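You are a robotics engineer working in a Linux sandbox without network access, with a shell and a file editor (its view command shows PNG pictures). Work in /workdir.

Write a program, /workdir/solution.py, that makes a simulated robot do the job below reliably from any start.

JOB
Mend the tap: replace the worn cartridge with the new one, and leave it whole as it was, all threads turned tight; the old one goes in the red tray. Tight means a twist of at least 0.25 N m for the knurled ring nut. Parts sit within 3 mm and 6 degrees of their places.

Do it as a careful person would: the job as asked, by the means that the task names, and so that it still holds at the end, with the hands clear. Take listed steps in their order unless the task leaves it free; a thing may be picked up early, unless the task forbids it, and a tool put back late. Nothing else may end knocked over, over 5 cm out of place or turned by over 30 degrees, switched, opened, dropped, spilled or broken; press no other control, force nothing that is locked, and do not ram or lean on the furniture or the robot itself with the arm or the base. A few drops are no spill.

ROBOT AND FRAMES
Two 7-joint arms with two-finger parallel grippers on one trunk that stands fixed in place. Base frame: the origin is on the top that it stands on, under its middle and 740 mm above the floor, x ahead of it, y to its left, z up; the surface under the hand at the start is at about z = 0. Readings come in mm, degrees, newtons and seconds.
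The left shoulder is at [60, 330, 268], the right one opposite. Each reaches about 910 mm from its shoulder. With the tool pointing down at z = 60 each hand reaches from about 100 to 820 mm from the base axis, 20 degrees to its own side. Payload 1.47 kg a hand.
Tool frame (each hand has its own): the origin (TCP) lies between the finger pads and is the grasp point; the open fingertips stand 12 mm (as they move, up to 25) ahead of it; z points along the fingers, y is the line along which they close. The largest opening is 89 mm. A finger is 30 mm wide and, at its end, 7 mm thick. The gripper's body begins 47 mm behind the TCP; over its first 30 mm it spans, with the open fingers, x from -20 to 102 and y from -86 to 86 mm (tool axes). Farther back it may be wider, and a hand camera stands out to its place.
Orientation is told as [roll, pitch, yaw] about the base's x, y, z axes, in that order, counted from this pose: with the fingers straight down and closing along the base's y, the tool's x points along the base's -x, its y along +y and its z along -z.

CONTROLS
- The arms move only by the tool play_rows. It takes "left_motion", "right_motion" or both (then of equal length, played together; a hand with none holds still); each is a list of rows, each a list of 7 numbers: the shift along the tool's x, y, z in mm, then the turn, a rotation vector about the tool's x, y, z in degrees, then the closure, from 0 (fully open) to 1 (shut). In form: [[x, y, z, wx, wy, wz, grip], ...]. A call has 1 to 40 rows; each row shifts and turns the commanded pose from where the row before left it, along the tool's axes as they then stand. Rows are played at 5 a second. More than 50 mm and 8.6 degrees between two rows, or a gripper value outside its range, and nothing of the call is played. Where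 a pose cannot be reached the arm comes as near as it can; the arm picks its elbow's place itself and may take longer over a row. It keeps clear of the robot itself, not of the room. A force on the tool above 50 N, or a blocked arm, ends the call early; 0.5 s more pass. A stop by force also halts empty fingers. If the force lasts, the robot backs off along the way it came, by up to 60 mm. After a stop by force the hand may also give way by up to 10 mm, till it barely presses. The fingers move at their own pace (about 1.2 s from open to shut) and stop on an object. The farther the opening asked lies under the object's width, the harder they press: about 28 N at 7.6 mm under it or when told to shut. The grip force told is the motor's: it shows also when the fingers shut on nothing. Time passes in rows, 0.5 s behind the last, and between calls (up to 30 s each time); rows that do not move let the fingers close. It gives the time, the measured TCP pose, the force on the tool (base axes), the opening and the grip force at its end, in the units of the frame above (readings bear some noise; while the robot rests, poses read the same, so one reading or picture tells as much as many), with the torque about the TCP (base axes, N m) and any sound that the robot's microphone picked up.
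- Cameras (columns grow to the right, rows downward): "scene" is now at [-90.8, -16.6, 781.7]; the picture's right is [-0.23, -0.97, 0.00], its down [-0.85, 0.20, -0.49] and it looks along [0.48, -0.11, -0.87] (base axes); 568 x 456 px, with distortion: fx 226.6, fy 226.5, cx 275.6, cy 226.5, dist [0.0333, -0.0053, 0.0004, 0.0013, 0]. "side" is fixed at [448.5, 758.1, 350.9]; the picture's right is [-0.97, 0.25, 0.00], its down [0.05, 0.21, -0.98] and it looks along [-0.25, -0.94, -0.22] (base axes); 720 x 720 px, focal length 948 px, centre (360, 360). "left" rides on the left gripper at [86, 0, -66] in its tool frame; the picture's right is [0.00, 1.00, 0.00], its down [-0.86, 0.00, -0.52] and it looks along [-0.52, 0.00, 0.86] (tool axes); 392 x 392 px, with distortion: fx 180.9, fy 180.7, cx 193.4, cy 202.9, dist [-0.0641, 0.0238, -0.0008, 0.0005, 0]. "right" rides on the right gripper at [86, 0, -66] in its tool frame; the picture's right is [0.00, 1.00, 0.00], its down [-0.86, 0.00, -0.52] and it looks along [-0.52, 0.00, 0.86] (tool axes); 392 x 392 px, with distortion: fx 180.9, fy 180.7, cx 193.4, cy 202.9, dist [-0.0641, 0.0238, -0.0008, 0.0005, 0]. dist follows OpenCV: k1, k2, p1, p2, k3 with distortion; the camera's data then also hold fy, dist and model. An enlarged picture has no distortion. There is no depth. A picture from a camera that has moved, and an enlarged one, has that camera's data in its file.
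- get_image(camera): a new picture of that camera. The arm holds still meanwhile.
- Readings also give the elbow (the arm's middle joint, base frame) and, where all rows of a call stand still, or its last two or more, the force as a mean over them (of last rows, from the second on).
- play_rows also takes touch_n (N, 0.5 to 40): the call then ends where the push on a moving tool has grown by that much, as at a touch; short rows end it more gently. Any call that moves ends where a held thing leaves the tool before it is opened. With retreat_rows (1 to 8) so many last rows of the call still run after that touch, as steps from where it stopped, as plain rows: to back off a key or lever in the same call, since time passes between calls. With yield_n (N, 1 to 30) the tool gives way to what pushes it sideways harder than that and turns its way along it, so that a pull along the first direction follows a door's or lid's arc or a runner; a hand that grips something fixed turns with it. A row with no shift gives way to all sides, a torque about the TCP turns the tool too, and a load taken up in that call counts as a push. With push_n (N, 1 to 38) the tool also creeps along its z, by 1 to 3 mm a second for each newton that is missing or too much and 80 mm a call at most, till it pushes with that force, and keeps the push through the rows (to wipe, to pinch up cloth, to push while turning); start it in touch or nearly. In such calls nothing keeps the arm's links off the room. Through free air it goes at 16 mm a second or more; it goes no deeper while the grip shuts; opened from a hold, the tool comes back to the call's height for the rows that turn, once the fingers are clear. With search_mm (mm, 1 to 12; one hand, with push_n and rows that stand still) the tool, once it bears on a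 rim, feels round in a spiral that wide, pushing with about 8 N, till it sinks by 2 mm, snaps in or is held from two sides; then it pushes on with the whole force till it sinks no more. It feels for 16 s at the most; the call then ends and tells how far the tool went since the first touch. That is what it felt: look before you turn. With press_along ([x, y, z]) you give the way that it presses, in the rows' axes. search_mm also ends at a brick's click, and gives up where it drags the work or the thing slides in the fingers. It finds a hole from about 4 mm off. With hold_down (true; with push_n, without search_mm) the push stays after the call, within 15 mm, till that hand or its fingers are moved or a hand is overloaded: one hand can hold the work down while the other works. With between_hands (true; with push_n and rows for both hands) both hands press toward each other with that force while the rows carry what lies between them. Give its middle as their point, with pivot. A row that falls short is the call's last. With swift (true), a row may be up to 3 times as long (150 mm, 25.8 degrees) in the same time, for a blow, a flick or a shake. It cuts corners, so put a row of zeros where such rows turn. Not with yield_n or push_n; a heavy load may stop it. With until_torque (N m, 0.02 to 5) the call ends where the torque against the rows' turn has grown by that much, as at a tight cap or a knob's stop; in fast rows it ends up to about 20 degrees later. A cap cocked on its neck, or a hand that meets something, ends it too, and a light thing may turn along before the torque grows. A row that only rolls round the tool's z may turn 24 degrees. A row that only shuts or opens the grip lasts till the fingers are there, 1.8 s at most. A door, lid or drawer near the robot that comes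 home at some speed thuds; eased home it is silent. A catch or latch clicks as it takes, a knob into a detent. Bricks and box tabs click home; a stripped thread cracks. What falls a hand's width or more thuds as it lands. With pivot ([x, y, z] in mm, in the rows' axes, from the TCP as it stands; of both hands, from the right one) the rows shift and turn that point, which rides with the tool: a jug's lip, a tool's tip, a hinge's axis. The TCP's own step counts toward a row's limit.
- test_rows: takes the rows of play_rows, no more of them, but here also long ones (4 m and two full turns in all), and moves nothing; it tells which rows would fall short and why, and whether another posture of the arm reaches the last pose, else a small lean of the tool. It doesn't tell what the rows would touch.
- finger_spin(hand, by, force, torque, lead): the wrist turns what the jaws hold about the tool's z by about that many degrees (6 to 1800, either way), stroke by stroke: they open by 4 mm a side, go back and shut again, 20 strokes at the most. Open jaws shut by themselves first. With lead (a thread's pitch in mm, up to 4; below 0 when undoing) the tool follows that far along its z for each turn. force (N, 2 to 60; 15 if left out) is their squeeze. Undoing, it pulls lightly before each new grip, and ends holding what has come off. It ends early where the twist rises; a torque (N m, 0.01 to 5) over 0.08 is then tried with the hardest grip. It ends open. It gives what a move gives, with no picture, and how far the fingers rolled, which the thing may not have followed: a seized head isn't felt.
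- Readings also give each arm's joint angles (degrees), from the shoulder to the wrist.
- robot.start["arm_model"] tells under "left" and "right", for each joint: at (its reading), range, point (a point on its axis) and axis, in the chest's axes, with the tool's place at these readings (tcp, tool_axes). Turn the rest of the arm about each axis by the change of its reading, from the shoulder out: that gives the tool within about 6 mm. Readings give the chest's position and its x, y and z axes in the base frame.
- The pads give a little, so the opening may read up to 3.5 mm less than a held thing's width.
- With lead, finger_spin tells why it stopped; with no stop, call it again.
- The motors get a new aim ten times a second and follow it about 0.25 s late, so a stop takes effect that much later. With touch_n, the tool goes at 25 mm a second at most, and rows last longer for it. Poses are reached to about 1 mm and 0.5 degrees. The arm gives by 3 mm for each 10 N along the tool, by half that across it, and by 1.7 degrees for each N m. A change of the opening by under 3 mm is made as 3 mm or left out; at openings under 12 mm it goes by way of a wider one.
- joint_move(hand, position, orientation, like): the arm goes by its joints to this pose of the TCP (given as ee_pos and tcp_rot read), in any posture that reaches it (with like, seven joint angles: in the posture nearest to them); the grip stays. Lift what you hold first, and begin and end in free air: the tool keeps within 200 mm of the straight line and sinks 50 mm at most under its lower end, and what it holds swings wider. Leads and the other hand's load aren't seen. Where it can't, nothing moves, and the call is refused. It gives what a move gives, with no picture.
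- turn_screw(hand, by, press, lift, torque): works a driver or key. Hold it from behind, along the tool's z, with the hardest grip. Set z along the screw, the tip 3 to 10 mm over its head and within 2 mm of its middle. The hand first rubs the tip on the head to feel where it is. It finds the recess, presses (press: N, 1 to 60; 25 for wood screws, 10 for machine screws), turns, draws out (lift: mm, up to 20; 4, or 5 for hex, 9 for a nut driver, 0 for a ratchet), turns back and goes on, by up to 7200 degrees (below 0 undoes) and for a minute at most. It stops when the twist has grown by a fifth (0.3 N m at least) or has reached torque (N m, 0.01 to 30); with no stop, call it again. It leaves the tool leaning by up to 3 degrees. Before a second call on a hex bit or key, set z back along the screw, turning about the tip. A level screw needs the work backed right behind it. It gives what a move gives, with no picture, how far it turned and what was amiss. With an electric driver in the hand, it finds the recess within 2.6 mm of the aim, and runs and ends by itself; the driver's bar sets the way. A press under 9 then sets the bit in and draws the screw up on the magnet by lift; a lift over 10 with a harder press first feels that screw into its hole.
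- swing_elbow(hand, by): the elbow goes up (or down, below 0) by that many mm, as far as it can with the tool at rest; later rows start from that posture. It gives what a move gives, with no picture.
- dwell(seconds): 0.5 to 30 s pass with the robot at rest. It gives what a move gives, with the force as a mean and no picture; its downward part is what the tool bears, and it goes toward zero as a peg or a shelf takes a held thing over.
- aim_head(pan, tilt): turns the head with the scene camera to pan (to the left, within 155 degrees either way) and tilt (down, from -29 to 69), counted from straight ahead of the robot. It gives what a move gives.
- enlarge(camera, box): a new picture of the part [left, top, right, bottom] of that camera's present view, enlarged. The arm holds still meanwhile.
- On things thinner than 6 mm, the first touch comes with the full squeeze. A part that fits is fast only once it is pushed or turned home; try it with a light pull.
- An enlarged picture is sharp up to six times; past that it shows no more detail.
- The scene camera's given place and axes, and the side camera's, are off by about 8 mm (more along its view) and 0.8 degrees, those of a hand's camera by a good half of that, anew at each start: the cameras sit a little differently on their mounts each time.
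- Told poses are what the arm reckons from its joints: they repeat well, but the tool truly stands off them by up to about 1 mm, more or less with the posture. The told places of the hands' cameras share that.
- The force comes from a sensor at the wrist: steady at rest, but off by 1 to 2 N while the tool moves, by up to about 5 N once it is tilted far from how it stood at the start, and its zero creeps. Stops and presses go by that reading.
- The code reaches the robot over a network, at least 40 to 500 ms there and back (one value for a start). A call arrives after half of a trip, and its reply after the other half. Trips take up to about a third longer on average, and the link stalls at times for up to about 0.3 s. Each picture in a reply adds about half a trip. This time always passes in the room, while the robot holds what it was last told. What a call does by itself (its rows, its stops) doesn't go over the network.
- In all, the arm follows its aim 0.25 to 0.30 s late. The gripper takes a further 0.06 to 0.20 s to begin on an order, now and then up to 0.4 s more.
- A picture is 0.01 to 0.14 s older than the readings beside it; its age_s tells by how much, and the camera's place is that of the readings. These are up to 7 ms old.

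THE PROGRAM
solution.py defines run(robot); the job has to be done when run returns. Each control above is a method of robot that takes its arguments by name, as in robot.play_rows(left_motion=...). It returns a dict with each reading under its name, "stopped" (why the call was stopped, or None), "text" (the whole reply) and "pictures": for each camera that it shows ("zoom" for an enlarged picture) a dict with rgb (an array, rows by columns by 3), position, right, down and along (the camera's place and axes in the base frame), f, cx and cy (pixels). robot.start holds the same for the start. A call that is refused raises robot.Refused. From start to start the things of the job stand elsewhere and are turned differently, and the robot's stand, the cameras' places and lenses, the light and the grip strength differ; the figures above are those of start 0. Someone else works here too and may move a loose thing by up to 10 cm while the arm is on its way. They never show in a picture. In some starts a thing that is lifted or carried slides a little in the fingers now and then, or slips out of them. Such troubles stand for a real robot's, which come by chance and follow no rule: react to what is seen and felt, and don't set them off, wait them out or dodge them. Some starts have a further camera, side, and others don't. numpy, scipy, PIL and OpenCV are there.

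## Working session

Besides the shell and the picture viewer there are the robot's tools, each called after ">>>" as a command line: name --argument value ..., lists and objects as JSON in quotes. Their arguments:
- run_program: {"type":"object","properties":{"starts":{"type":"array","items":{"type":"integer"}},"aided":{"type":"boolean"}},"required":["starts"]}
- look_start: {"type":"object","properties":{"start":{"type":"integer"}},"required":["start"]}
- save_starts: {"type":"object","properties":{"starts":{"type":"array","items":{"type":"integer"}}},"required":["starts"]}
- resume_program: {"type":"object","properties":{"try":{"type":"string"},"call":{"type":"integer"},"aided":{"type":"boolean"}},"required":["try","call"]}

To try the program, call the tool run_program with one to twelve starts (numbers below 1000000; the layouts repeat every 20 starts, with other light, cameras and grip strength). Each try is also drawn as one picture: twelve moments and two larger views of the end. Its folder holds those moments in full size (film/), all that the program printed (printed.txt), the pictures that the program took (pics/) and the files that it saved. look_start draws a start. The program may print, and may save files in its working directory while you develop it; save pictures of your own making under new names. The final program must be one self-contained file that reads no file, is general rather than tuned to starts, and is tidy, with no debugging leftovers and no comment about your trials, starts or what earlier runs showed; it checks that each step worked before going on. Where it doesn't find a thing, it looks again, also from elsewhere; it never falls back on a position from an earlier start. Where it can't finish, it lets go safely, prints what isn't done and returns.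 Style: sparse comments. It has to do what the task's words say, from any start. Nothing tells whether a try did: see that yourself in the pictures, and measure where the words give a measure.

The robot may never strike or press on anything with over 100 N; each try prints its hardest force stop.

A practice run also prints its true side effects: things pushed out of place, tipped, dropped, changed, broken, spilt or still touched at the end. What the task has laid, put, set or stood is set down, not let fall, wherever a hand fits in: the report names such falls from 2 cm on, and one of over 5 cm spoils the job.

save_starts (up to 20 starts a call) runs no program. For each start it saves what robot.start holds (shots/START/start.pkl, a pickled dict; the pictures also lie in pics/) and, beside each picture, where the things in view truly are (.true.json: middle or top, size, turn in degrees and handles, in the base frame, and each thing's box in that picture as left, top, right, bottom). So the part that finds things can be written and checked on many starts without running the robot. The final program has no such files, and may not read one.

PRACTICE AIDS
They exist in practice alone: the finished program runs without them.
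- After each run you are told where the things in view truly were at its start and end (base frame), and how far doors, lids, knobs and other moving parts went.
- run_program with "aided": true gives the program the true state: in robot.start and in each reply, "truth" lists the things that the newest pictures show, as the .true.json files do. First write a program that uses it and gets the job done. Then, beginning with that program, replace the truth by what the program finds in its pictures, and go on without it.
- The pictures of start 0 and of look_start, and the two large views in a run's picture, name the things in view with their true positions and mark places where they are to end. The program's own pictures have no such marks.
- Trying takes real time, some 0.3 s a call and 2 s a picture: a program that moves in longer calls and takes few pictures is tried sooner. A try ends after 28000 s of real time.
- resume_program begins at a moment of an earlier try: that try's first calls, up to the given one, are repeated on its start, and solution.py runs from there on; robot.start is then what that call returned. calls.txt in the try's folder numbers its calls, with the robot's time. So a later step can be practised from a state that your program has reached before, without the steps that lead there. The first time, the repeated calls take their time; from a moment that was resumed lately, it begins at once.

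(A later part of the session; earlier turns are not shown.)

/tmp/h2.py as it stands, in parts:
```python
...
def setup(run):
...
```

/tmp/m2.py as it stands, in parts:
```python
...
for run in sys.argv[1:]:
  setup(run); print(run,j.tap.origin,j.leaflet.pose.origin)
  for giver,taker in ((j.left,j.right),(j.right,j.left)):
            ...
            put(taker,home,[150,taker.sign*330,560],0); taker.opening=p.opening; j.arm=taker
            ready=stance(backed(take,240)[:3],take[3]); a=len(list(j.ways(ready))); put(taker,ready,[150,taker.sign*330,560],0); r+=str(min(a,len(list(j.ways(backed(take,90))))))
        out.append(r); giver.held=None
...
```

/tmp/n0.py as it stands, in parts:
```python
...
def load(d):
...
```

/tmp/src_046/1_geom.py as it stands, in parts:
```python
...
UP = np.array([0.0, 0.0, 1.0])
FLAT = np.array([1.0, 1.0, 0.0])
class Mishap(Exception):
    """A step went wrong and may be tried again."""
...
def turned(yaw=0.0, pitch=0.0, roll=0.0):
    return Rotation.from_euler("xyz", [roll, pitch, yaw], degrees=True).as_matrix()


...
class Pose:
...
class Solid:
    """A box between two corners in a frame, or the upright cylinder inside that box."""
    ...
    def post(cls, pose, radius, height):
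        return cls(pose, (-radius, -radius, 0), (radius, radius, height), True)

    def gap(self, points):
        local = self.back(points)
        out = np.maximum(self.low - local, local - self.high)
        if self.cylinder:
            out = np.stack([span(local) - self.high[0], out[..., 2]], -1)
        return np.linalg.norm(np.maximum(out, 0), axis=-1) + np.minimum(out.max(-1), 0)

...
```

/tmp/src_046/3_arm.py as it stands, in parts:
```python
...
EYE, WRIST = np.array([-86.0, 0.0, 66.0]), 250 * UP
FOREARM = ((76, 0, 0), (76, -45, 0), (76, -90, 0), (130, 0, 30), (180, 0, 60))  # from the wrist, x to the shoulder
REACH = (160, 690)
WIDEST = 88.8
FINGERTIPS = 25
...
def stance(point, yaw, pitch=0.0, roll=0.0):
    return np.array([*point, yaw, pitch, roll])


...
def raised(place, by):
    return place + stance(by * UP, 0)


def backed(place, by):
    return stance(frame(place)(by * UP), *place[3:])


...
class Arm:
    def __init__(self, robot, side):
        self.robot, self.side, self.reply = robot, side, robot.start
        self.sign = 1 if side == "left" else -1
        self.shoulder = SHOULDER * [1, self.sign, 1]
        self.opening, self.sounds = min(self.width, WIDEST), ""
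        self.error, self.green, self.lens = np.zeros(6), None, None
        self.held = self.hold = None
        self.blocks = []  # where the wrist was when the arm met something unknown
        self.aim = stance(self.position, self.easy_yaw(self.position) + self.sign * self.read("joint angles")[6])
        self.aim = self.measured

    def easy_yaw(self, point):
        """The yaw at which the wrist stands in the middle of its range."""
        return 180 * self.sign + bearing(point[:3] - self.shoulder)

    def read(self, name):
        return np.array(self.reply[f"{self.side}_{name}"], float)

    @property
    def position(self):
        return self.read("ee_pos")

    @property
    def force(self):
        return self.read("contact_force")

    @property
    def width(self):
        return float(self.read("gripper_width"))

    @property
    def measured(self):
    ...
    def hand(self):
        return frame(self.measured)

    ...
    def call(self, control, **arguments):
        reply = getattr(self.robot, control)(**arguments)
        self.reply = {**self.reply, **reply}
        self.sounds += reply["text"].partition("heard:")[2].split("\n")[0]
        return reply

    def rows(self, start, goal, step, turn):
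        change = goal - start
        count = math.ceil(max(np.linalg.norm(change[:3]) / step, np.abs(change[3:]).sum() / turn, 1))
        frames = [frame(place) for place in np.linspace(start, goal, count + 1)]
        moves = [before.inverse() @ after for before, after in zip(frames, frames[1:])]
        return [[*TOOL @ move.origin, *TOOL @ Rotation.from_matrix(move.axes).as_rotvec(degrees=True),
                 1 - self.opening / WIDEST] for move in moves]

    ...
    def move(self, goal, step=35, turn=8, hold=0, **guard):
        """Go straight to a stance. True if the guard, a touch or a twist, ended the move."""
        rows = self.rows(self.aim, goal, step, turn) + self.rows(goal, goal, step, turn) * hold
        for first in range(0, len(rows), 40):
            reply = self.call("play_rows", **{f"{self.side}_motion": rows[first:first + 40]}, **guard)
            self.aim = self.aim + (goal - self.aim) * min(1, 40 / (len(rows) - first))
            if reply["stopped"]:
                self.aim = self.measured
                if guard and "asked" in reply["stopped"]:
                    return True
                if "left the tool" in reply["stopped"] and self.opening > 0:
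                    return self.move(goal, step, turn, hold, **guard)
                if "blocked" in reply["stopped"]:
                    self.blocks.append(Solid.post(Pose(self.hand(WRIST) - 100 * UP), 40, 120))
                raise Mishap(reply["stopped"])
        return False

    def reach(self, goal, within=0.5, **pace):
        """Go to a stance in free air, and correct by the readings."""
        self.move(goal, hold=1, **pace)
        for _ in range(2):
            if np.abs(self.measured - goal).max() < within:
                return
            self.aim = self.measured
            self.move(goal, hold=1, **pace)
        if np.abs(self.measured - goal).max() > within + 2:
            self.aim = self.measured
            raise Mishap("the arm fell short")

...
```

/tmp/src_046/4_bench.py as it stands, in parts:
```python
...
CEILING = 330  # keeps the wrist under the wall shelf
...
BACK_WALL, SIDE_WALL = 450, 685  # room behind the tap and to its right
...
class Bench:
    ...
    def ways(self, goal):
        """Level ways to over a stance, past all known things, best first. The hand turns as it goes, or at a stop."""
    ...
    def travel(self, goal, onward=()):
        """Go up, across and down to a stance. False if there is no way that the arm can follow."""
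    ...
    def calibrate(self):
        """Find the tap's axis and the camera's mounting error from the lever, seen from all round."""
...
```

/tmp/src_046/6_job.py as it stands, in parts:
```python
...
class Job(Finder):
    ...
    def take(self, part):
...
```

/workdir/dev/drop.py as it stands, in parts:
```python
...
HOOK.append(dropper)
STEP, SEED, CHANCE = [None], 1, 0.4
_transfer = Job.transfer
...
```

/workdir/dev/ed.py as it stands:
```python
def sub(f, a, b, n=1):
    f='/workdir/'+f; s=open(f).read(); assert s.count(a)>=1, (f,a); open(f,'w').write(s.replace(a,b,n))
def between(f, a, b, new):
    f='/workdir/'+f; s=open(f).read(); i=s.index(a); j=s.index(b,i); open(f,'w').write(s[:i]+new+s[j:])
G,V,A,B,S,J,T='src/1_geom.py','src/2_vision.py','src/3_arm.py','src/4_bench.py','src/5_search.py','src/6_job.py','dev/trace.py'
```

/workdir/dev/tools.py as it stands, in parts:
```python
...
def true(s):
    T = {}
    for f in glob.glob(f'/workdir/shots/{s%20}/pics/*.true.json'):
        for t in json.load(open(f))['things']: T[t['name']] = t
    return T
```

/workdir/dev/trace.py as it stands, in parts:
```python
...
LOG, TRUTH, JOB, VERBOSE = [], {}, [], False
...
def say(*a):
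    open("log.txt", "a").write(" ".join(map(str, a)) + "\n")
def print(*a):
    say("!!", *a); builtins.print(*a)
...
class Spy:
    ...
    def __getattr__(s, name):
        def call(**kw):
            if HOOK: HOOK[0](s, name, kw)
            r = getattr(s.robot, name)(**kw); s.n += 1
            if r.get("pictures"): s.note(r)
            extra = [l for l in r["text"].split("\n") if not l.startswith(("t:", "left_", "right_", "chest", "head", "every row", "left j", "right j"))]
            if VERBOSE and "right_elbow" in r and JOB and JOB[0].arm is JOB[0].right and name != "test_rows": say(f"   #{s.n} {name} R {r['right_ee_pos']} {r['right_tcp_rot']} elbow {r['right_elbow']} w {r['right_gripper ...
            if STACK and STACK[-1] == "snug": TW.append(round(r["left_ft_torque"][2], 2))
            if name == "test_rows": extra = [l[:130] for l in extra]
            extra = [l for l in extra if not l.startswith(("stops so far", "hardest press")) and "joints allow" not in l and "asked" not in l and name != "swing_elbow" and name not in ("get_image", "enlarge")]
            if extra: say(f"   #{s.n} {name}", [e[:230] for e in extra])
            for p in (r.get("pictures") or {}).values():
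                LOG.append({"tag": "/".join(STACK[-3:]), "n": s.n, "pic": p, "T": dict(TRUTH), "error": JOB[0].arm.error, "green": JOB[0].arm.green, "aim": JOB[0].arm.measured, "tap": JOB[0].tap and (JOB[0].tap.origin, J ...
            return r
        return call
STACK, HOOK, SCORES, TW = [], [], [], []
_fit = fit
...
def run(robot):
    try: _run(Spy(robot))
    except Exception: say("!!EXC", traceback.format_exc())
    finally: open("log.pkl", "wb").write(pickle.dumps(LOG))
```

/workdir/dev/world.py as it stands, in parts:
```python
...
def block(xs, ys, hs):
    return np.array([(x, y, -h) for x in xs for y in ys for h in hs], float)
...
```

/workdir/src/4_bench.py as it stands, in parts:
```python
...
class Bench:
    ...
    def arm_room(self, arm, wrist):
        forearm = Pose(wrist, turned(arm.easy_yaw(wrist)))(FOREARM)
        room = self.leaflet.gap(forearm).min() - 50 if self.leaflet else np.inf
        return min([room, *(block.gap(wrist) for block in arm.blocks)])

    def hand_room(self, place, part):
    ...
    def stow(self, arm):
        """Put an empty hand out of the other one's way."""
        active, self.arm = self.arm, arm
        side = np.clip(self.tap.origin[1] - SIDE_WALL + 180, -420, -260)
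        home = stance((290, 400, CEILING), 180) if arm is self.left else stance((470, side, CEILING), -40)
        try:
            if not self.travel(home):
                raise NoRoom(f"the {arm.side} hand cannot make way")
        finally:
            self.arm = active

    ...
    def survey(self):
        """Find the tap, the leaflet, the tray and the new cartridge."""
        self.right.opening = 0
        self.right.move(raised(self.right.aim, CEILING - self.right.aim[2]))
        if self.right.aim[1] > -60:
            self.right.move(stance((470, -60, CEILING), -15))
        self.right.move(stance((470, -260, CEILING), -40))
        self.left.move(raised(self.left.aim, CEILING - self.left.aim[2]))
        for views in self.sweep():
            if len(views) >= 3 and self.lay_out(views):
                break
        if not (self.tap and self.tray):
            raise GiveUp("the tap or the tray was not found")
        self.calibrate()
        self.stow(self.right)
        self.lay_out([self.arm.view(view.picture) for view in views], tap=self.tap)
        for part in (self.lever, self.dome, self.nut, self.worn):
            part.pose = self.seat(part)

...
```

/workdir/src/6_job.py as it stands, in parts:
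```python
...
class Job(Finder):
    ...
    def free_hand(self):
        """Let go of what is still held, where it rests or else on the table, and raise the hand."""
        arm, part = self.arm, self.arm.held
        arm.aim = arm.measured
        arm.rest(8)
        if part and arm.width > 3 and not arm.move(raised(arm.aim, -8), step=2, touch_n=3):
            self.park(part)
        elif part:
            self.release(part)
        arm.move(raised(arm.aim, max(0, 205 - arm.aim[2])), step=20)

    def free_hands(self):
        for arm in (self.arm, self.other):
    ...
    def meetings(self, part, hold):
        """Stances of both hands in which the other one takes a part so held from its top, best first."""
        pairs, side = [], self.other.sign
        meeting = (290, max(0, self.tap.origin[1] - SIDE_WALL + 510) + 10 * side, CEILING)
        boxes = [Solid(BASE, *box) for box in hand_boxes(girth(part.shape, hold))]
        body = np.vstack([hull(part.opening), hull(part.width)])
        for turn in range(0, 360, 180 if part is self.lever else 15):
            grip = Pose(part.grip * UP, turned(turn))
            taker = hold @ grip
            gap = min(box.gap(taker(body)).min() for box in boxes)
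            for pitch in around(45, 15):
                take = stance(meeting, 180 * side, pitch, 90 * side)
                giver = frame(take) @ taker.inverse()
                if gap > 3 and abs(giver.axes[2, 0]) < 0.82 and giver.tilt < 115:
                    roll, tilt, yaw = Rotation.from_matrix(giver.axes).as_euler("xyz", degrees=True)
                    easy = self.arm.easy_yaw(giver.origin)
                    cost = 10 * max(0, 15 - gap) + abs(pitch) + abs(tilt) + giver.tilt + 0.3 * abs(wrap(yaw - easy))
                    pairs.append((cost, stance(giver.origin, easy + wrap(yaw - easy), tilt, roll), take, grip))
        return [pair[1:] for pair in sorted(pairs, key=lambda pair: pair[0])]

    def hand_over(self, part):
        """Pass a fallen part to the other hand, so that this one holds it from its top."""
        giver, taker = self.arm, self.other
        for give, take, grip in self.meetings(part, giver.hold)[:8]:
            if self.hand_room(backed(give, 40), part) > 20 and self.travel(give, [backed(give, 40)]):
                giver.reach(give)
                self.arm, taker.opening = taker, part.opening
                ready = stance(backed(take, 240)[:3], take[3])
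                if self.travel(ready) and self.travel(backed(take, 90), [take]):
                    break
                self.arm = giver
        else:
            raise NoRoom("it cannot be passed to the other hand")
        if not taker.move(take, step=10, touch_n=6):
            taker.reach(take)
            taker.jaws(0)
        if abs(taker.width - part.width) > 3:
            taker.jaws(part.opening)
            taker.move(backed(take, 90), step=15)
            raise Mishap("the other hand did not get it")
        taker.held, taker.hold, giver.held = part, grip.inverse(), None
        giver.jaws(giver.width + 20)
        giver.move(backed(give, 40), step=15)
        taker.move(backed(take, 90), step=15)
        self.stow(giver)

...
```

View /workdir/runs/046_start168/film.png

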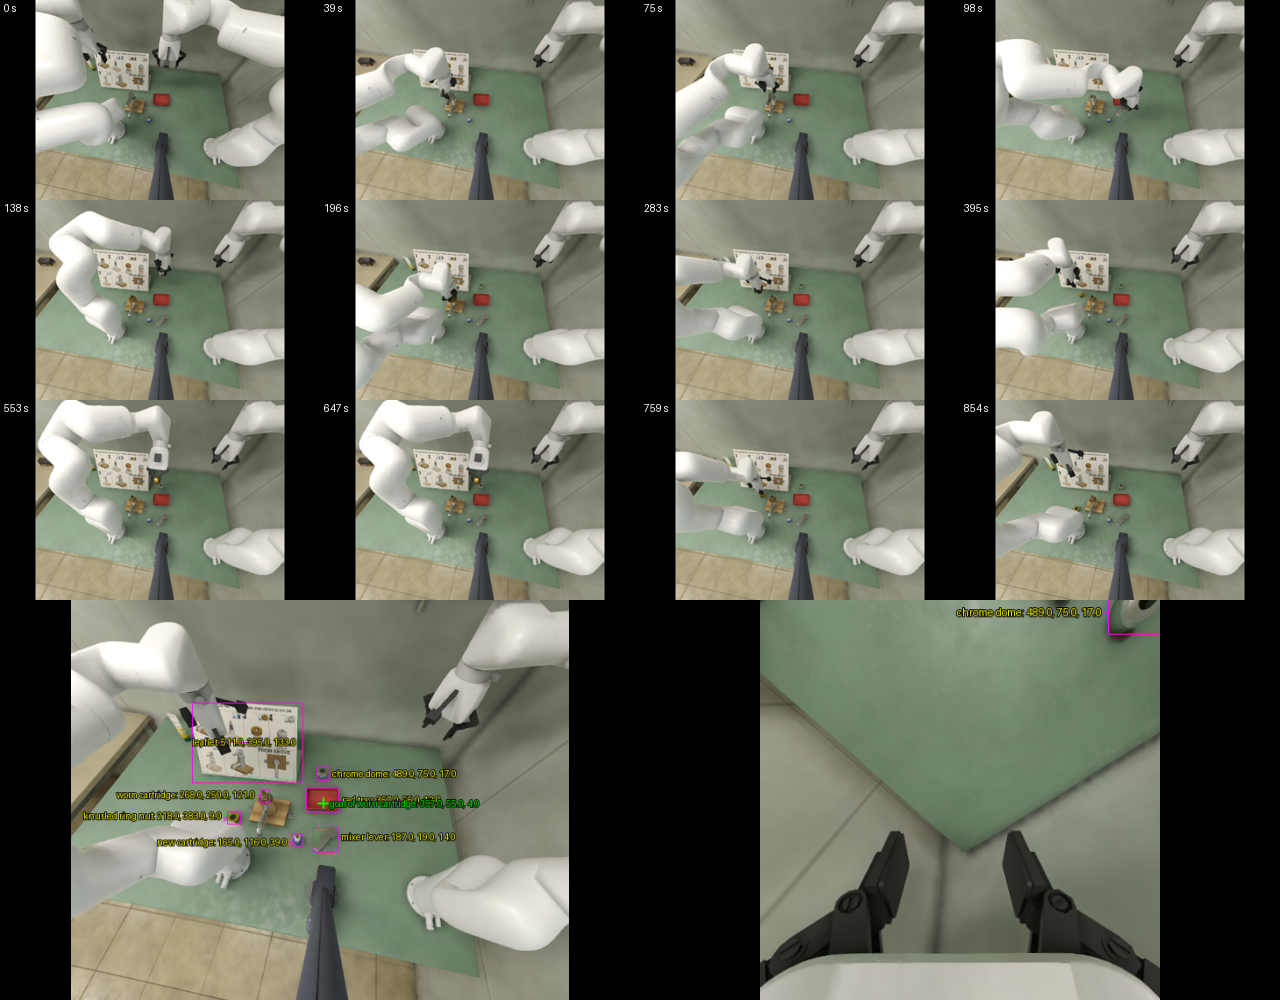

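```bash
cd /workdir && cat dev/mkres.py; sed -n 192,208p runs/046_start168/calls.txt | tr '\n' ';'; grep -h "leant" runs/0[34]*/log.txt | grep -o "the [a-z]* [a-z ]* leant on something, up to [0-9]* N" | sort | uniq -c | sort -k12 -n | tail -20; grep -l "leant" runs/0[34]*/log.txt
```

```text
# mkres.py RUN CALL PART FIRST_STEP [only]: harness that resumes a try with the layout known
import sys,pickle,re,numpy as np
run,call,part,first=sys.argv[1],int(sys.argv[2]),sys.argv[3],int(sys.argv[4])
L=pickle.load(open(f'/workdir/runs/{run}/log.pkl','rb')); r=[x for x in L if x['n']<=call and x['error'].any()][-1]; T=r['T']
txt=open(f'/workdir/runs/{run}/log.txt').read(); lf=[float(v) for v in re.findall(r'leaflet \[(.*?)\]',txt)[-1].split()]
out=f'''
def survey(s):
    s.tap=Pose({r['tap'][0].tolist()},turned({r['tap'][1]})); s.tray=Pose({T['red tray']['centre'][:2]+[0]},turned({T['red tray']['yaw']}))
    s.leaflet=Solid(Pose({lf},turned({T['leaflet']['yaw']+90},27)),(0,-225,-100),(200,225,305))
    s.left.error=np.array({r['error'].tolist()}); s.left.green=np.array({r['green'].tolist()}); s.left.look()
    TRUTH.update({T!r})
    for p in s.parts:
        p.pose=true_pose(p.name) or s.seat(p)
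        if p.pose.origin[2]>70: p.pose=s.seat(p)
        else: p.pose=Pose(p.pose.origin*FLAT,p.pose.axes)
    s.recover(s.{part})
Job.survey=survey
_steps=Job.steps
Job.steps=lambda s:_steps(s)[{first}:{first+1 if len(sys.argv)>5 else 8}]
Job.check_scrap=lambda s:None
'''
open('/workdir/dev/res.py','w').write(out)
192 322.4 s play_rows;193 324.7 s play_rows;194 325.0 s test_rows;195 329.3 s play_rows;196 334.4 s play_rows;197 335.6 s play_rows;198 336.7 s play_rows;199 337.8 s play_rows;200 338.9 s play_rows;201 340.0 s play_rows;202 340.2 s test_rows;203 344.5 s play_rows;204 345.6 s swing_elbow;205 346.8 s play_rows;206 346.9 s test_rows;207 350.3 s play_rows;208 352.6 s play_rows;      1 the left forearm leant on something, up to 16 N
      1 the left forearm leant on something, up to 17 N
      1 the left forearm leant on something, up to 56 N
      1 the left forearm leant on something, up to 6 N
      1 the right forearm leant on something, up to 103 N
      1 the right forearm leant on something, up to 123 N
      1 the right forearm leant on something, up to 125 N
      1 the right forearm leant on something, up to 42 N
      1 the right forearm leant on something, up to 43 N
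      1 the right forearm leant on something, up to 49 N
      1 the right wrist leant on something, up to 23 N
      2 the left forearm leant on something, up to 57 N
      4 the left forearm leant on something, up to 58 N
      7 the left forearm leant on something, up to 5 N
runs/031_start13/log.txt
runs/035_start1/log.txt
runs/037_start122/log.txt
runs/046_start168/log.txt
```

```bash
cd /workdir && python3 - <<'EOF'
import pickle,numpy as np
s=pickle.load(open('shots/8/start.pkl','rb'))
np.set_printoptions(precision=2,suppress=True)
m=s['arm_model']['right']
print(m.keys() if isinstance(m,dict) else type(m))
for k,v in m.items():
    if isinstance(v,list) and isinstance(v[0],dict):
        for jn in v: print(jn)
    else: print(k,v)
print(s['right_elbow'],s['right_joint angles'],s['right_ee_pos'])
EOF
```

```text
dict_keys(['at', 'range', 'point', 'axis', 'slides', 'tcp', 'tool_axes'])
at [45.34, -8.46, 6.2, 97.09, 0.92, 91.32, -128.53]
range [[-175.0, 175.0], [-116.0, 118.0], [-175.0, 175.0], [-3.0, 181.0], [-175.0, 175.0], [-95.0, 178.0], [-175.0, 175.0]]
point [[60.0, -330.0, 0.0], [60.0, -330.0, 0.0], [29.7, -360.7, 289.8], [61.9, -320.0, 297.5], [273.0, -52.7, 382.9], [273.0, -52.7, 382.9], [320.4, 6.8, 285.9]]
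axis [[0.0, 0.0, 1.0], [-0.7112, 0.7029, 0.0], [-0.1035, -0.1047, 0.9891], [-0.7822, 0.6228, -0.0159], [0.6224, 0.7823, 0.0231], [-0.7826, 0.6226, 0.0001], [0.0, 0.0001, -1.0]]
slides [False, False, False, False, False, False, False]
tcp [320.3, 6.9, 136.1]
tool_axes [[-1.0, -0.0005, 0.0], [-0.0005, 1.0, 0.0001], [0.0, 0.0001, -1.0]]
[62.2, -320.1, 566.0] [45.3, -8.5, 6.2, 97.1, 0.9, 91.3, -128.5] [320.2, 7.0, 404.0]
```

```bash
cd /workdir && cat > solution.py <<'EOF'
def run(robot):
    s = robot.start
    print(s["right_ee_pos"], s["right_tcp_rot"], s["right_elbow"], s["right_joint angles"])
EOF
for i in $(seq 0 19); do python3 - <<EOF
import json,glob
f=sorted(glob.glob('shots/$i/pics/*scene*.true.json'))[0]
t=json.load(open(f)); t=t if isinstance(t,list) else t.get('things',t)
print($i,[x['centre'][:2] for x in t if x['name']=='chrome dome'],end='; ')
EOF
done
```

```text
0 [[320.0, 50.0]]; 1 [[220.0, 150.0]]; 2 [[170.0, 200.0]]; 3 [[170.0, 150.0]]; 4 [[320.0, 50.0]]; 5 [[170.0, 150.0]]; 6 [[220.0, 150.0]]; 7 [[170.0, 150.0]]; 8 [[270.0, 250.0]]; 9 [[320.0, 150.0]]; 10 [[220.0, 200.0]]; 11 [[270.0, 100.0]]; 12 [[170.0, 100.0]]; 13 [[270.0, 100.0]]; 14 [[220.0, 150.0]]; 15 [[170.0, 150.0]]; 16 [[220.0, 150.0]]; 17 [[170.0, 150.0]]; 18 [[170.0, 150.0]]; 19 [[270.0, 100.0]]; 
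```

>>> resume_program --try "046_start168" --call 205

```text
start 168: the program ran to its end; ended at 347 s after 0 calls; force stops 0; side effects: tp nut is still touched; picture: runs/047_start168/film.png
truly, at the start (base frame, mm): new cartridge middle [165.0, 116.0, 39.0], turned -72.0 degrees; chrome dome middle [270.0, 250.0, 122.0], turned -90.0 degrees; mixer lever middle [236.0, 250.0, 158.0], turned -90.0 degrees; worn cartridge middle [268.0, 250.0, 121.0], turned -90.0 degrees; scrap top [357.0, 55.0, 4.0], turned -83.0 degrees; red tray middle [357.0, 55.0, 13.0], turned -83.0 degrees; leaflet middle [511.0, 395.0, 133.0], turned -87.0 degrees
truly, at the end (base frame, mm): new cartridge middle [165.0, 116.0, 39.0], turned -72.0 degrees; knurled ring nut middle [290.0, 81.0, 331.0], turned 0.0 degrees; chrome dome middle [489.0, 75.0, 17.0], turned -106.0 degrees; mixer lever middle [187.0, 19.0, 14.0], turned -124.0 degrees; worn cartridge middle [268.0, 250.0, 121.0], turned -90.0 degrees; scrap top [357.0, 55.0, 4.0], turned -83.0 degrees; red tray middle [357.0, 55.0, 13.0], turned -83.0 degrees
[289.7, -176.0, 330.0] [-0.4, 0.2, -179.8] [-99.1, -344.9, 519.1] [10.6, -42.2, 15.4, 134.4, 10.5, 86.5, 21.3]
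```

>>> resume_program --try "046_start168" --call 207

```text
start 168: the program ran to its end; ended at 350 s after 0 calls; force stops 0; side effects: tp nut is still touched; picture: runs/048_start168/film.png
truly, at the start (base frame, mm): new cartridge middle [165.0, 116.0, 39.0], turned -72.0 degrees; chrome dome middle [270.0, 250.0, 122.0], turned -90.0 degrees; mixer lever middle [236.0, 250.0, 158.0], turned -90.0 degrees; worn cartridge middle [268.0, 250.0, 121.0], turned -90.0 degrees; scrap top [357.0, 55.0, 4.0], turned -83.0 degrees; red tray middle [357.0, 55.0, 13.0], turned -83.0 degrees; leaflet middle [511.0, 395.0, 133.0], turned -87.0 degrees
truly, at the end (base frame, mm): new cartridge middle [165.0, 116.0, 39.0], turned -72.0 degrees; knurled ring nut middle [290.0, 81.0, 331.0], turned 0.0 degrees; chrome dome middle [489.0, 75.0, 17.0], turned -106.0 degrees; mixer lever middle [187.0, 19.0, 14.0], turned -124.0 degrees; worn cartridge middle [268.0, 250.0, 121.0], turned -90.0 degrees; scrap top [357.0, 55.0, 4.0], turned -83.0 degrees; red tray middle [357.0, 55.0, 13.0], turned -83.0 degrees
[291.3, -107.2, 330.1] [-41.6, 21.0, -180.0] [-164.1, -416.1, 444.2] [21.9, -63.9, 4.8, 161.4, 43.2, 53.3, -0.3]
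```

>>> resume_program --try "046_start168" --call 304

```text
start 168: the program ran to its end; ended at 539 s after 0 calls; force stops 0; side effects: tp nut is still touched; picture: runs/049_start168/film.png
truly, at the start (base frame, mm): new cartridge middle [165.0, 116.0, 39.0], turned -72.0 degrees; chrome dome middle [270.0, 250.0, 122.0], turned -90.0 degrees; mixer lever middle [236.0, 250.0, 158.0], turned -90.0 degrees; worn cartridge middle [268.0, 250.0, 121.0], turned -90.0 degrees; scrap top [357.0, 55.0, 4.0], turned -83.0 degrees; red tray middle [357.0, 55.0, 13.0], turned -83.0 degrees; leaflet middle [511.0, 395.0, 133.0], turned -87.0 degrees
truly, at the end (base frame, mm): new cartridge middle [165.0, 116.0, 39.0], turned -72.0 degrees; knurled ring nut middle [278.0, 80.0, 346.0], turned 0.0 degrees; chrome dome middle [489.0, 75.0, 17.0], turned -106.0 degrees; mixer lever middle [187.0, 19.0, 14.0], turned -124.0 degrees; worn cartridge middle [268.0, 250.0, 121.0], turned -90.0 degrees; scrap top [357.0, 55.0, 4.0], turned -83.0 degrees; red tray middle [357.0, 55.0, 13.0], turned -83.0 degrees
[293.3, -121.3, 327.5] [-31.7, 16.4, 179.6] [-148.1, -419.1, 461.2] [24.1, -59.8, 3.9, 156.1, 29.1, 57.7, 12.5]
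```

```bash
cd /workdir && python3 - <<'EOF'
exec(open('/workdir/dev/ed.py').read())
sub(A,"REACH = (160, 690)\n","ELBOW, ELBOW_ROOM = (430, 0, 0), 45  # likewise, with the hand high\nREACH = (160, 690)\n")
sub(A,'''        self.blocks = []  # where the wrist was when the arm met something unknown
''','''        self.blocks = []  # where the wrist was when the arm could not go on
        self.wall = -np.inf  # y of a wall to its right
''')
sub(A,'''    @property
    def measured(self):''','''    @property
    def elbow_room(self):
        return self.read("elbow")[1] - self.wall - ELBOW_ROOM

    @property
    def measured(self):''')
between(A,"        for first in range(0, len(rows), 40):","    def reach(",'''        while rows:
            room = self.elbow_room
            count = int(np.clip(room / 20, 1, min(40, len(rows))))
            reply = self.call("play_rows", **{f"{self.side}_motion": rows[:count]}, **guard)
            self.aim, rows = self.aim + (goal - self.aim) * count / len(rows), rows[count:]
            stopped = reply["stopped"] or self.elbow_room < min(0, room - 2) and "the wall blocked the elbow's way"
            if stopped:
                self.aim = self.measured
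                if guard and "asked" in stopped:
                    return True
                if "left the tool" in stopped and self.opening > 0:
                    return self.move(goal, step, turn, hold, **guard)
                if "blocked" in stopped:
                    self.blocks.append(Solid.post(Pose(self.hand(WRIST) - 100 * UP), 40, 120))
                raise Mishap(stopped)
        return False

''')
sub(B,'''        forearm = Pose(wrist, turned(arm.easy_yaw(wrist)))(FOREARM)
        room = self.leaflet.gap(forearm).min() - 50 if self.leaflet else np.inf
        return min([room, *(block.gap(wrist) for block in arm.blocks)])
''','''        links = Pose(wrist, turned(arm.easy_yaw(wrist)))
        room = self.leaflet.gap(links(FOREARM)).min() - 50 if self.leaflet else np.inf
        return min([room, links(ELBOW)[1] - arm.wall - ELBOW_ROOM, *(block.gap(wrist) for block in arm.blocks)])
''')
sub(B,"side = np.clip(self.tap.origin[1] - SIDE_WALL + 180, -420, -260)","side = np.clip(self.right.wall + 180, -420, -260)")
sub(B,'''        self.calibrate()
''','''        self.calibrate()
        self.right.wall = self.tap.origin[1] - SIDE_WALL
''')
sub(J,"max(0, self.tap.origin[1] - SIDE_WALL + 510)","max(0, self.right.wall + 510)")
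sub(J,'''                ready = stance(backed(take, 240)[:3], take[3])
                if self.travel(ready) and self.travel(backed(take, 90), [take]):
''','''                upright, level = stance(backed(take, 320)[:3] + (80, 0, 0), take[3]), backed(take, 90) * LEVEL
                if self.travel(upright) and self.travel(level) and self.travel(backed(take, 90), [take]):
'''.replace(" * LEVEL"," * [1, 1, 1, 1, 0, 1]"))
sub(J,'''        arm.move(raised(arm.aim, max(0, 205 - arm.aim[2])), step=20)

    def free_hands''','''        if arm is self.left:
            arm.move(raised(arm.aim, max(0, 205 - arm.aim[2])), step=20)

    def free_hands''')
EOF
awk 'length>120' src/*.py; grep -n "self.aim + (goal" -B8 -A14 src/3_arm.py | head -40
```

```text
                upright, level = stance(backed(take, 320)[:3] + (80, 0, 0), take[3]), backed(take, 90) * [1, 1, 1, 1, 0, 1]
134-
135-    def move(self, goal, step=35, turn=8, hold=0, **guard):
136-        """Go straight to a stance. True if the guard, a touch or a twist, ended the move."""
137-        rows = self.rows(self.aim, goal, step, turn) + self.rows(goal, goal, step, turn) * hold
138-        while rows:
139-            room = self.elbow_room
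140-            count = int(np.clip(room / 20, 1, min(40, len(rows))))
141-            reply = self.call("play_rows", **{f"{self.side}_motion": rows[:count]}, **guard)
142:            self.aim, rows = self.aim + (goal - self.aim) * count / len(rows), rows[count:]
143-            stopped = reply["stopped"] or self.elbow_room < min(0, room - 2) and "the wall blocked the elbow's way"
144-            if stopped:
145-                self.aim = self.measured
146-                if guard and "asked" in stopped:
147-                    return True
148-                if "left the tool" in stopped and self.opening > 0:
149-                    return self.move(goal, step, turn, hold, **guard)
150-                if "blocked" in stopped:
151-                    self.blocks.append(Solid.post(Pose(self.hand(WRIST) - 100 * UP), 40, 120))
152-                raise Mishap(stopped)
153-        return False
154-
155-    def reach(self, goal, within=0.5, **pace):
156-        """Go to a stance in free air, and correct by the readings."""
```

```bash
cd /workdir && python3 - <<'EOF'
exec(open('/workdir/dev/ed.py').read())
between(J,"                upright, level =","                    break\n",'''                upright = stance(backed(take, 320)[:3] + (80, 0, 0), take[3])
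                if self.travel(upright) and self.travel(backed(take, 90), [take]):
''')
sub(J,"        meeting = (290, max(0, self.right.wall + 510) + 10 * side, CEILING)\n","        meeting = (290, 10 * side, CEILING) + max(0, self.right.wall + 510) * FLAT\n")
s=open('/tmp/m2.py').read()
s=s.replace("stance(backed(take,240)[:3],take[3])","stance(backed(take,320)[:3]+(80,0,0),take[3])").replace("setup(run);","setup(run); j.right.wall=j.tap.origin[1]-SIDE_WALL;").replace("r+=str(min(a,len(list(j.ways(backed(take,90))))))","r+=str(min(9,a,len(list(j.ways(backed(take,90))))))")
open('/tmp/m2.py','w').write(s)
s=open('dev/mkres.py').read()
s=s.replace("    s.left.error=","    s.right.wall=s.tap.origin[1]-SIDE_WALL\n    s.left.error=")
open('dev/mkres.py','w').write(s)
EOF
python3 /tmp/m2.py 045_start168 045_start162 045_start170 045_start147 044_start152 045_start163 | grep -v "^[a-z]"
python3 - <<'EOF'
exec(open('/workdir/dev/ed.py').read())
sub(T,'''            if STACK and STACK[-1] == "snug"''','''            if "right_elbow" in r and JOB and name == "play_rows" and "right_motion" in kw: ELB.append(r["right_elbow"][1] - JOB[0].right.wall)
            if STACK and STACK[-1] == "snug"''')
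sub(T,"STACK, HOOK, SCORES, TW = [], [], [], []","STACK, HOOK, SCORES, TW, ELB = [], [], [], [], []")
sub(T,'''    finally: open("log.pkl"''','''    finally: say("elbow gaps", [round(min(ELB[i:i + 4] + [999])) for i in range(0, len(ELB), 4)]); open("log.pkl"''')
EOF
python3 dev/mkres.py 046_start168 175 nut 2 only && ./mk dev/trace.py dev/res.py
```

```text
045_start168 [270.4 249.7   0. ] [406.  395.5   0. ]
   left ['44', '', '66666663', '66666366', '442', '66666666', '44244444', '']
   right ['86', '', '98899984', '98899984', '663', '99999999', 'r8368888', '']
045_start162 [169.3 200.2   0. ] [310.  233.5   0. ]
   left ['rr', '', '66666663', '66666366', 'r4r', '66666666', 'r424444r', '']
   right ['rr', '', '86688863', '86688863', 'r4r', '99999999', 'rr24888r', '']
045_start170 [220.1 199.6   0. ] [410.1 213.    0. ]
   left ['r4', '', '66666663', '66666366', 'r4r', '66666666', 'r4244444', '']
   right ['8r', '', '99999995', '99999995', 'r8r', '99999999', 'rr488888', '']
045_start147 [170.  149.8   0. ] [402.  125.5   0. ]
   left ['r4', '', '66666663', '66666366', 'r4r', '66666666', 'r4244444', '']
   right ['8r', '', '99999995', '99999995', 'r8r', '99999999', 'r8488888', '']
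044_start152 [169.8 100.1   0. ] [286.5 106.9   0. ]
   left ['r6', '', '88888884', '88888488', 'r6r', '88888888', 'r6366666', '']
   right ['4r', '', '62266622', '62266622', 'r0r', '44644464', 'r2104442', '']
045_start163 [170.2 149.9   0. ] [342.7 286.4   0. ]
   left ['r4', '', '66666663', '66666366', 'r4r', '66666666', 'r4244444', '']
   right ['8r', '', '98899984', '98899984', 'r6r', '88988898', 'r6368886', '']
```

>>> resume_program --try "046_start168" --call 175 --aided true

```text
start 168: the program ran to its end; ended at 923 s after 399 calls; force stops 0; side effects: none; picture: runs/050_start168/film.png
truly, at the start (base frame, mm): new cartridge middle [165.0, 116.0, 39.0], turned -72.0 degrees; chrome dome middle [270.0, 250.0, 122.0], turned -90.0 degrees; mixer lever middle [236.0, 250.0, 158.0], turned -90.0 degrees; worn cartridge middle [268.0, 250.0, 121.0], turned -90.0 degrees; scrap top [357.0, 55.0, 4.0], turned -83.0 degrees; red tray middle [357.0, 55.0, 13.0], turned -83.0 degrees; leaflet middle [511.0, 395.0, 133.0], turned -87.0 degrees
truly, at the end (base frame, mm): new cartridge middle [165.0, 116.0, 39.0], turned -72.0 degrees; knurled ring nut middle [339.0, 375.0, 9.0], turned 40.0 degrees; chrome dome middle [489.0, 75.0, 17.0], turned -106.0 degrees; mixer lever middle [187.0, 19.0, 14.0], turned -124.0 degrees; worn cartridge middle [268.0, 250.0, 121.0], turned -90.0 degrees; scrap top [357.0, 55.0, 4.0], turned -83.0 degrees; leaflet middle [511.0, 395.0, 133.0], turned -87.0 degrees; red tray middle [357.0, 55.0, 13.0], turned -83.0 degrees
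```

```bash
cd /workdir && grep -v "test_rows\|identify" runs/050_start168/log.txt | cut -c1-230 | head -40; tail -1 runs/050_start168/log.txt
```

```text
    stow  right [ 469.8 -260.   330.2  -39.8    0.     0.2] q [  23.6  -12.8  -12.4  113.3   -2.6   79.1 -128.2] left [340.4 373.4 205.2  98.8  -0.3   0. ] q [ 15.3 -39.5 -21.3 152.6 -15.   65.7 -76.3] right [ 469.8 -260.   330.2 
  free_hands  #5 t=296 at l [340.4 373.4 205.2  98.8  -0.3   0. ] F=[-0.3 -0.4  0.2] w=63.2 
      approach ring nut [270.4 249.7 240.  210.    0.    0. ] strain 51 room 110 q [  2.1 -54.9  14.2 155.5  11.7  78.5  37.9] 
      approach ring nut [270.4 249.7 240.  120.    0.    0. ] strain -39 room 113 q [ 27.1 -53.3  -4.6 155.8  -3.9  77.1 -34.8] 
    left_on_tap ring nut False [] False {'name': 'knurled ring nut', 'centre': [357.0, 395.0, 23.0], 'size': [44.0, 44.0, 18.0], 'yaw': 75.0, 'tilt': 90, 'foot_top_z': [-5.0, 50.0]} 
    approach ring nut [270.4 249.7 200.  150.    0.    0. ] strain -9 room 132 q [ 18.7 -52.3   2.2 162.    1.5  70.2 -10.6] 
      approach ring nut [268.3 248.8 200.   60.    0.    0. ] strain -99 room 97 q [ 36.2 -54.  -12.5 162.  -11.1  71.6 -87.8] 
    approach ring nut [332. 292. 200. 180.   0.   0.] strain 8 room 45 q [  2.5 -39.2   5.3 155.4   3.4  63.5   5.2] 
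      approach ring nut [324.2 289.2 200.  270.    0.    0. ] strain 99 room 27 q [-11.8 -43.1  18.8 156.   13.7  65.9  86.5] 
    approach ring nut [332. 256. 200. 150.   0.   0.] strain -15 room 34 q [ 17.3 -37.2  -1.8 154.3  -1.2  62.7 -13.5] 
      approach ring nut [320.8 243.3 290.  240.    0.    0. ] strain 78 room 106 q [  6.1 -41.6   9.2 141.5   6.   79.7  72.2] 
    approach ring nut [332. 204. 200. 150.   0.   0.] strain -5 room 62 q [ 29.8 -32.9  -4.2 151.5  -2.9  61.2  -2.3] 
      approach ring nut [321.5 193.4 200.  240.    0.    0. ] strain 88 room 30 q [ 11.2 -35.1  15.2 152.    9.5  62.3  79.3] 
    approach ring nut [296. 176. 200. 150.   0.   0.] strain 3 room 43 q [ 33.4 -37.3   0.  154.3  -0.3  62.6   3.5] 
      approach ring nut [279.  177.4 200.   60.    0.    0. ] strain -85 room 42 q [ 54.  -42.9 -17.  156.3 -12.8  65.6 -73. ] 
    approach ring nut [300. 320. 200. 180.   0.   0.] strain 2 room 30 q [ 11.1 -48.6  -7.7 160.1  -6.   68.3   8. ] 
      approach ring nut [285.5 326.6 200.  270.    0.    0. ] strain 91 room 61 q [-11.6 -53.3  11.  161.8   9.2  71.   82. ] 
    approach ring nut [264. 292. 200. 270.   0.   0.] strain 101 room 36 q [ -0.6 -58.6   9.7 164.    8.5  74.1  92.1] 
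      approach ring nut [245.8 295.1 290.   30.    0.    0. ] strain -139 room 58 q [  22.4  -61.4   -6.2  150.3   -5.8   90.6 -130.7] 
    approach ring nut [216. 284. 200. 270.   0.   0.] strain 106 room 23 q [ -0.5 -74.3  13.1 168.4  12.5  85.3  92.3] 
      approach ring nut [213.8 276.9 290.  180.    0.    0. ] strain 19 room 69 q [ 31.4 -67.6  -5.9 152.3  -5.6  95.   28.8] 
    approach ring nut [228. 248. 200. 150.   0.   0.] strain -4 room 24 q [ 29.1 -64.2  -2.3 166.4  -2.2  77.6  -1.2] 
      approach ring nut [221.8 232.2 200.   60.    0.    0. ] strain -89 room 25 q [ 41.7 -64.   -8.2 166.   -7.8  77.8 -80.2] 
    approach ring nut [216. 200. 200. 150.   0.   0.] strain 10 room 28 q [ 25.6 -60.   12.3 164.3  10.8  75.2  -1. ] 
      approach ring nut [226.2 188.5 200.   60.    0.    0. ] strain -80 room 62 q [ 49.2 -54.9  -7.1 162.9  -6.4  71.6 -72.8] 
    approach ring nut [305.2 372.  200.  300.    0.    0. ] strain 110 room 84 q [-28.2 -47.7  16.6 158.6  13.   68.3  98.2] 
      approach ring nut [123.1  83.1 200.    0.    0.    0. ] strain -104 room 38 q [ 86.  -44.2  -9.2 157.9  -7.3  66.2 -97.3] 
    approach ring nut [233.2 152.  200.   60.    0.    0. ] strain -74 room 86 q [ 60.  -46.8 -12.7 158.8  -9.9  67.5 -64.7] 
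      approach ring nut [160.   76.8 200.   30.    0.    0. ] strain -82 room 48 q [ 76.1 -39.7  -6.8 155.7  -5.1  63.7 -76.7] 
    approach ring nut [348. 384. 200. 180.   0.   0.] strain -11 room 71 q [ 10.4 -36.5 -19.1 152.2 -12.7  63.2   0.8] 
      approach ring nut [361.6 387.1 200.  270.    0.    0. ] strain 79 room 80 q [ -7.9 -31.2  -2.5 150.3  -1.7  60.8  80.9] 
  search ring nut {'name': 'knurled ring nut', 'centre': [357.0, 395.0, 23.0], 'size': [44.0, 44.0, 18.0], 'yaw': 75.0, 'tilt': 90, 'foot_top_z': [-5.0, 50.0]} [280s]
      approach ring nut [356.8 395.2  30.2 254.7   0.    0. ] strain 62 room 19 q [ -6.  -18.2  -6.9 160.9  -3.8  37.2  65.5] 
    grasp ring nut #152 t=579 at l [356.6 395.4  30.4 255.    0.2   0. ] F=[-0.2 -0.1  0.4] w=18.0 
      stow  left [290.1 400.9 328.6 180.   -0.3   0.3] q [-10.3 -47.1  -4.4 138.2  -3.   89.1 -13.2] left [290.1 400.9 328.6 180.   -0.3   0.3] q [-10.3 -47.1  -4.4 138.2  -3.   89.1 -13.2] right [ 365.1  -25.3  329.2 -180.1  -44.
    hand_over ring nut #199 t=639 at r [ 365.1  -25.3  329.2 -180.1  -44.8  -89.8] F=[-0.7 -0.1 -1.5] w=45.2 [85s]
  retrieve ring nut #199 t=639 at r [ 365.1  -25.3  329.2 -180.1  -44.8  -89.8] F=[-0.7 -0.1 -1.5] w=45.2 [101s]
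      approach ring nut [ 240.   100.    24.  -172.7    0.     0. ] strain -60 room 21 q [ 27.7  10.9  40.4 126.8  -9.9  45.2  67. ] [24s]
      release ring nut #224 t=682 at r [ 240.1  100.4   24.7 -173.     0.    -0.1] F=[-0.2  0.3  0.3] w=58.0 
      sight ring nut [0.59] [241.6 102.    0.1] 7.0 TILTED [239.0, 100.0, 99.0] 180 yaw -106.0 z [90.0, 108.0] 
elbow gaps [89, 93, 100, 97, 89, 89, 105, 90, 90, 91, 97, 122, 179, 191, 122, 95, 89, 89, 91, 96, 102, 96, 91, 93, 107, 90, 90, 91, 104, 98, 99, 124, 143, 109, 99, 89, 87, 88]
```

```bash
cd /workdir && grep -v "test_rows" runs/050_start168/log.txt | cut -c1-200 | grep -n "" | sed -n '44,100p' | grep -v "approach\|stow"
```

```text
44:    identify ring nut at [361.6 387.1   0. ] [[0.73, 0.77]] -> 0.70 (array([356.8, 395.2,  22.2]), 90, 165) TILTED [357.0, 395.0, 23.0] 90 yaw 75.0 z [-5.0, 50.0] 
45:  search ring nut {'name': 'knurled ring nut', 'centre': [357.0, 395.0, 23.0], 'size': [44.0, 44.0, 18.0], 'yaw': 75.0, 'tilt': 90, 'foot_top_z': [-5.0, 50.0]} [280s]
47:    grasp ring nut #152 t=579 at l [356.6 395.4  30.4 255.    0.2   0. ] F=[-0.2 -0.1  0.4] w=18.0 
49:    hand_over ring nut #199 t=639 at r [ 365.1  -25.3  329.2 -180.1  -44.8  -89.8] F=[-0.7 -0.1 -1.5] w=45.2 [85s]
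50:  retrieve ring nut #199 t=639 at r [ 365.1  -25.3  329.2 -180.1  -44.8  -89.8] F=[-0.7 -0.1 -1.5] w=45.2 [101s]
52:      release ring nut #224 t=682 at r [ 240.1  100.4   24.7 -173.     0.    -0.1] F=[-0.2  0.3  0.3] w=58.0 
53:      sight ring nut [0.59] [241.6 102.    0.1] 7.0 TILTED [239.0, 100.0, 99.0] 180 yaw -106.0 z [90.0, 108.0] 
55:  free_hands  #243 t=648 at l [290.1 400.9 328.6 180.   -0.3   0.3] F=[-0.2  0.   0.4] w=37.6 [60s]
58:    identify ring nut at [240.1 100.9   0. ] [[0.81, 0.83]] -> 0.81 (array([239.8,  99.4,   8.9]), 180, -3) TILTED [239.0, 100.0, 99.0] 180 yaw -106.0 z [90.0, 108.0] 
59:  search ring nut {'name': 'knurled ring nut', 'centre': [239.0, 100.0, 99.0], 'size': [44.0, 44.0, 18.0], 'yaw': -106.0, 'tilt': 180, 'foot_top_z': [90.0, 108.0]} [16s]
60:  find_tray  moved 4 [ 3. -3.] 
62:    grasp ring nut #264 t=736 at l [239.6  99.3  27.2 195.    0.2   0.2] F=[-0.4 -0.2  0.1] w=43.6 
64:    hand_over ring nut #313 t=794 at r [ 363.6  -25.7  330.6 -180.2  -45.   -89.9] F=[-0.5  0.  -0.9] w=44.0 [73s]
65:  retrieve ring nut #313 t=794 at r [ 363.6  -25.7  330.6 -180.2  -45.   -89.9] F=[-0.5  0.  -0.9] w=44.0 [85s]
67:      release ring nut #344 t=840 at r [ 366.5 -100.4   23.7 -143.3    0.1    0.1] F=[-0.6  0.1  0.4] w=57.2 
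68:      sight ring nut [0.89] [367.5 -97.8   0.1] -38.3 err [1.5 3.2 0.1] 
70:  free_hands  #362 t=802 at l [289.1 400.7 329.5 179.8   0.    0.1] F=[-0.4  0.4  0. ] w=63.2 [60s]
73:    identify ring nut at [366.9 -99.9   0. ] [[0.91, 0.92]] -> 0.90 (array([ 367.7, -101.2,    8.9]), 0, 0) err [ 1.7 -0.2  0. ] 
74:  search ring nut {'name': 'knurled ring nut', 'centre': [366.0, -101.0, 9.0], 'size': [44.0, 44.0, 18.0], 'yaw': -115.0, 'tilt': 0, 'foot_top_z': [0.0, 18.0]} [15s]
75:recover ring nut #373 t=874 at l [ 366.9 -100.8  199.8  209.9   -0.1    0. ] F=[-0.1  0.4  0.3] w=63.2 [624s]
77:      sight ring nut [0.92] [ 367.6 -101.4    0. ] -0.4 err [ 1.6 -0.4  0. ] 
78:    grasp ring nut #384 t=894 at l [ 367.5 -101.5   24.5  119.2    0.     0.1] F=[-0.3 -0.1  0.2] w=44.4 
79:      sight ring nut [0.82] [ 367.7 -100.9   40.6] -0.4 err [ 1.7 -0.9  0.6] 
80:      sight ring nut [0.81] [ 367.3 -100.3   40. ] -0.4 err [ 1.3 -0.3  0. ] 
81:    inspect ring nut hold [  0.8   0.  -24.5] -119.6 err [ 1.3 -0.3  0. ] 
83:    release ring nut #395 t=918 at l [340.  376.2  24.3 279.5   0.    0.1] F=[-0.1  0.2  0.4] w=56.4 
84:    sight ring nut [0.9] [340.  374.8   0. ] 159.9 err [ 1.  -0.2  0. ] 
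85:transfer ring nut #397 t=919 at l [339.8 376.1  84.7 279.5   0.    0.2] F=[0.  0.1 0.6] w=56.4 [42s]
86:elbow gaps [89, 93, 100, 97, 89, 89, 105, 90, 90, 91, 97, 122, 179, 191, 122, 95, 89, 89, 91, 96, 102, 96, 91, 93, 107, 90, 90, 91, 104, 98, 99, 124, 143, 109, 99, 89, 87, 88]
```

```bash
cd /workdir && python3 - <<'EOF'
exec(open('/workdir/dev/ed.py').read())
sub(J,"+ max(0, self.right.wall + 510) * FLAT\n","+ max(0, 1.5 * (self.right.wall + 485)) * FLAT\n")
EOF
python3 /tmp/m2.py 045_start168 045_start162 045_start170 044_start152 | grep -v "^[a-z]"
```

```text
045_start168 [270.4 249.7   0. ] [406.  395.5   0. ]
   left ['44', '', '66666663', '66666366', '442', '66666666', '44244444', '']
   right ['86', '', '98899984', '98899984', '663', '99999999', 'r8368888', '']
045_start162 [169.3 200.2   0. ] [310.  233.5   0. ]
   left ['r4', '', '66666663', '66666366', 'r4r', '66666666', 'r4244444', '']
   right ['8r', '', '98899984', '98899984', 'r6r', '9999r999', 'rrr68888', '']
045_start170 [220.1 199.6   0. ] [410.1 213.    0. ]
   left ['r4', '', '66666663', '66666366', 'r4r', '66666666', 'r4244444', '']
   right ['8r', '', '99999995', '99999995', 'r8r', '9999r999', 'rrr88888', '']
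044_start152 [169.8 100.1   0. ] [286.5 106.9   0. ]
   left ['r6', '', '88888884', '88888488', 'r6r', '88888888', 'r6366666', '']
   right ['4r', '', '62266622', '62266622', 'r0r', '44644464', 'r2104442', '']
```

```bash
cd /workdir && sed -i 's/STEP, SEED, CHANCE = \[None\], 1, 0.4/STEP, SEED, CHANCE = [None], 2, 0.25/' dev/drop.py && ./mk dev/trace.py dev/drop.py
```

```text
(no output)
```

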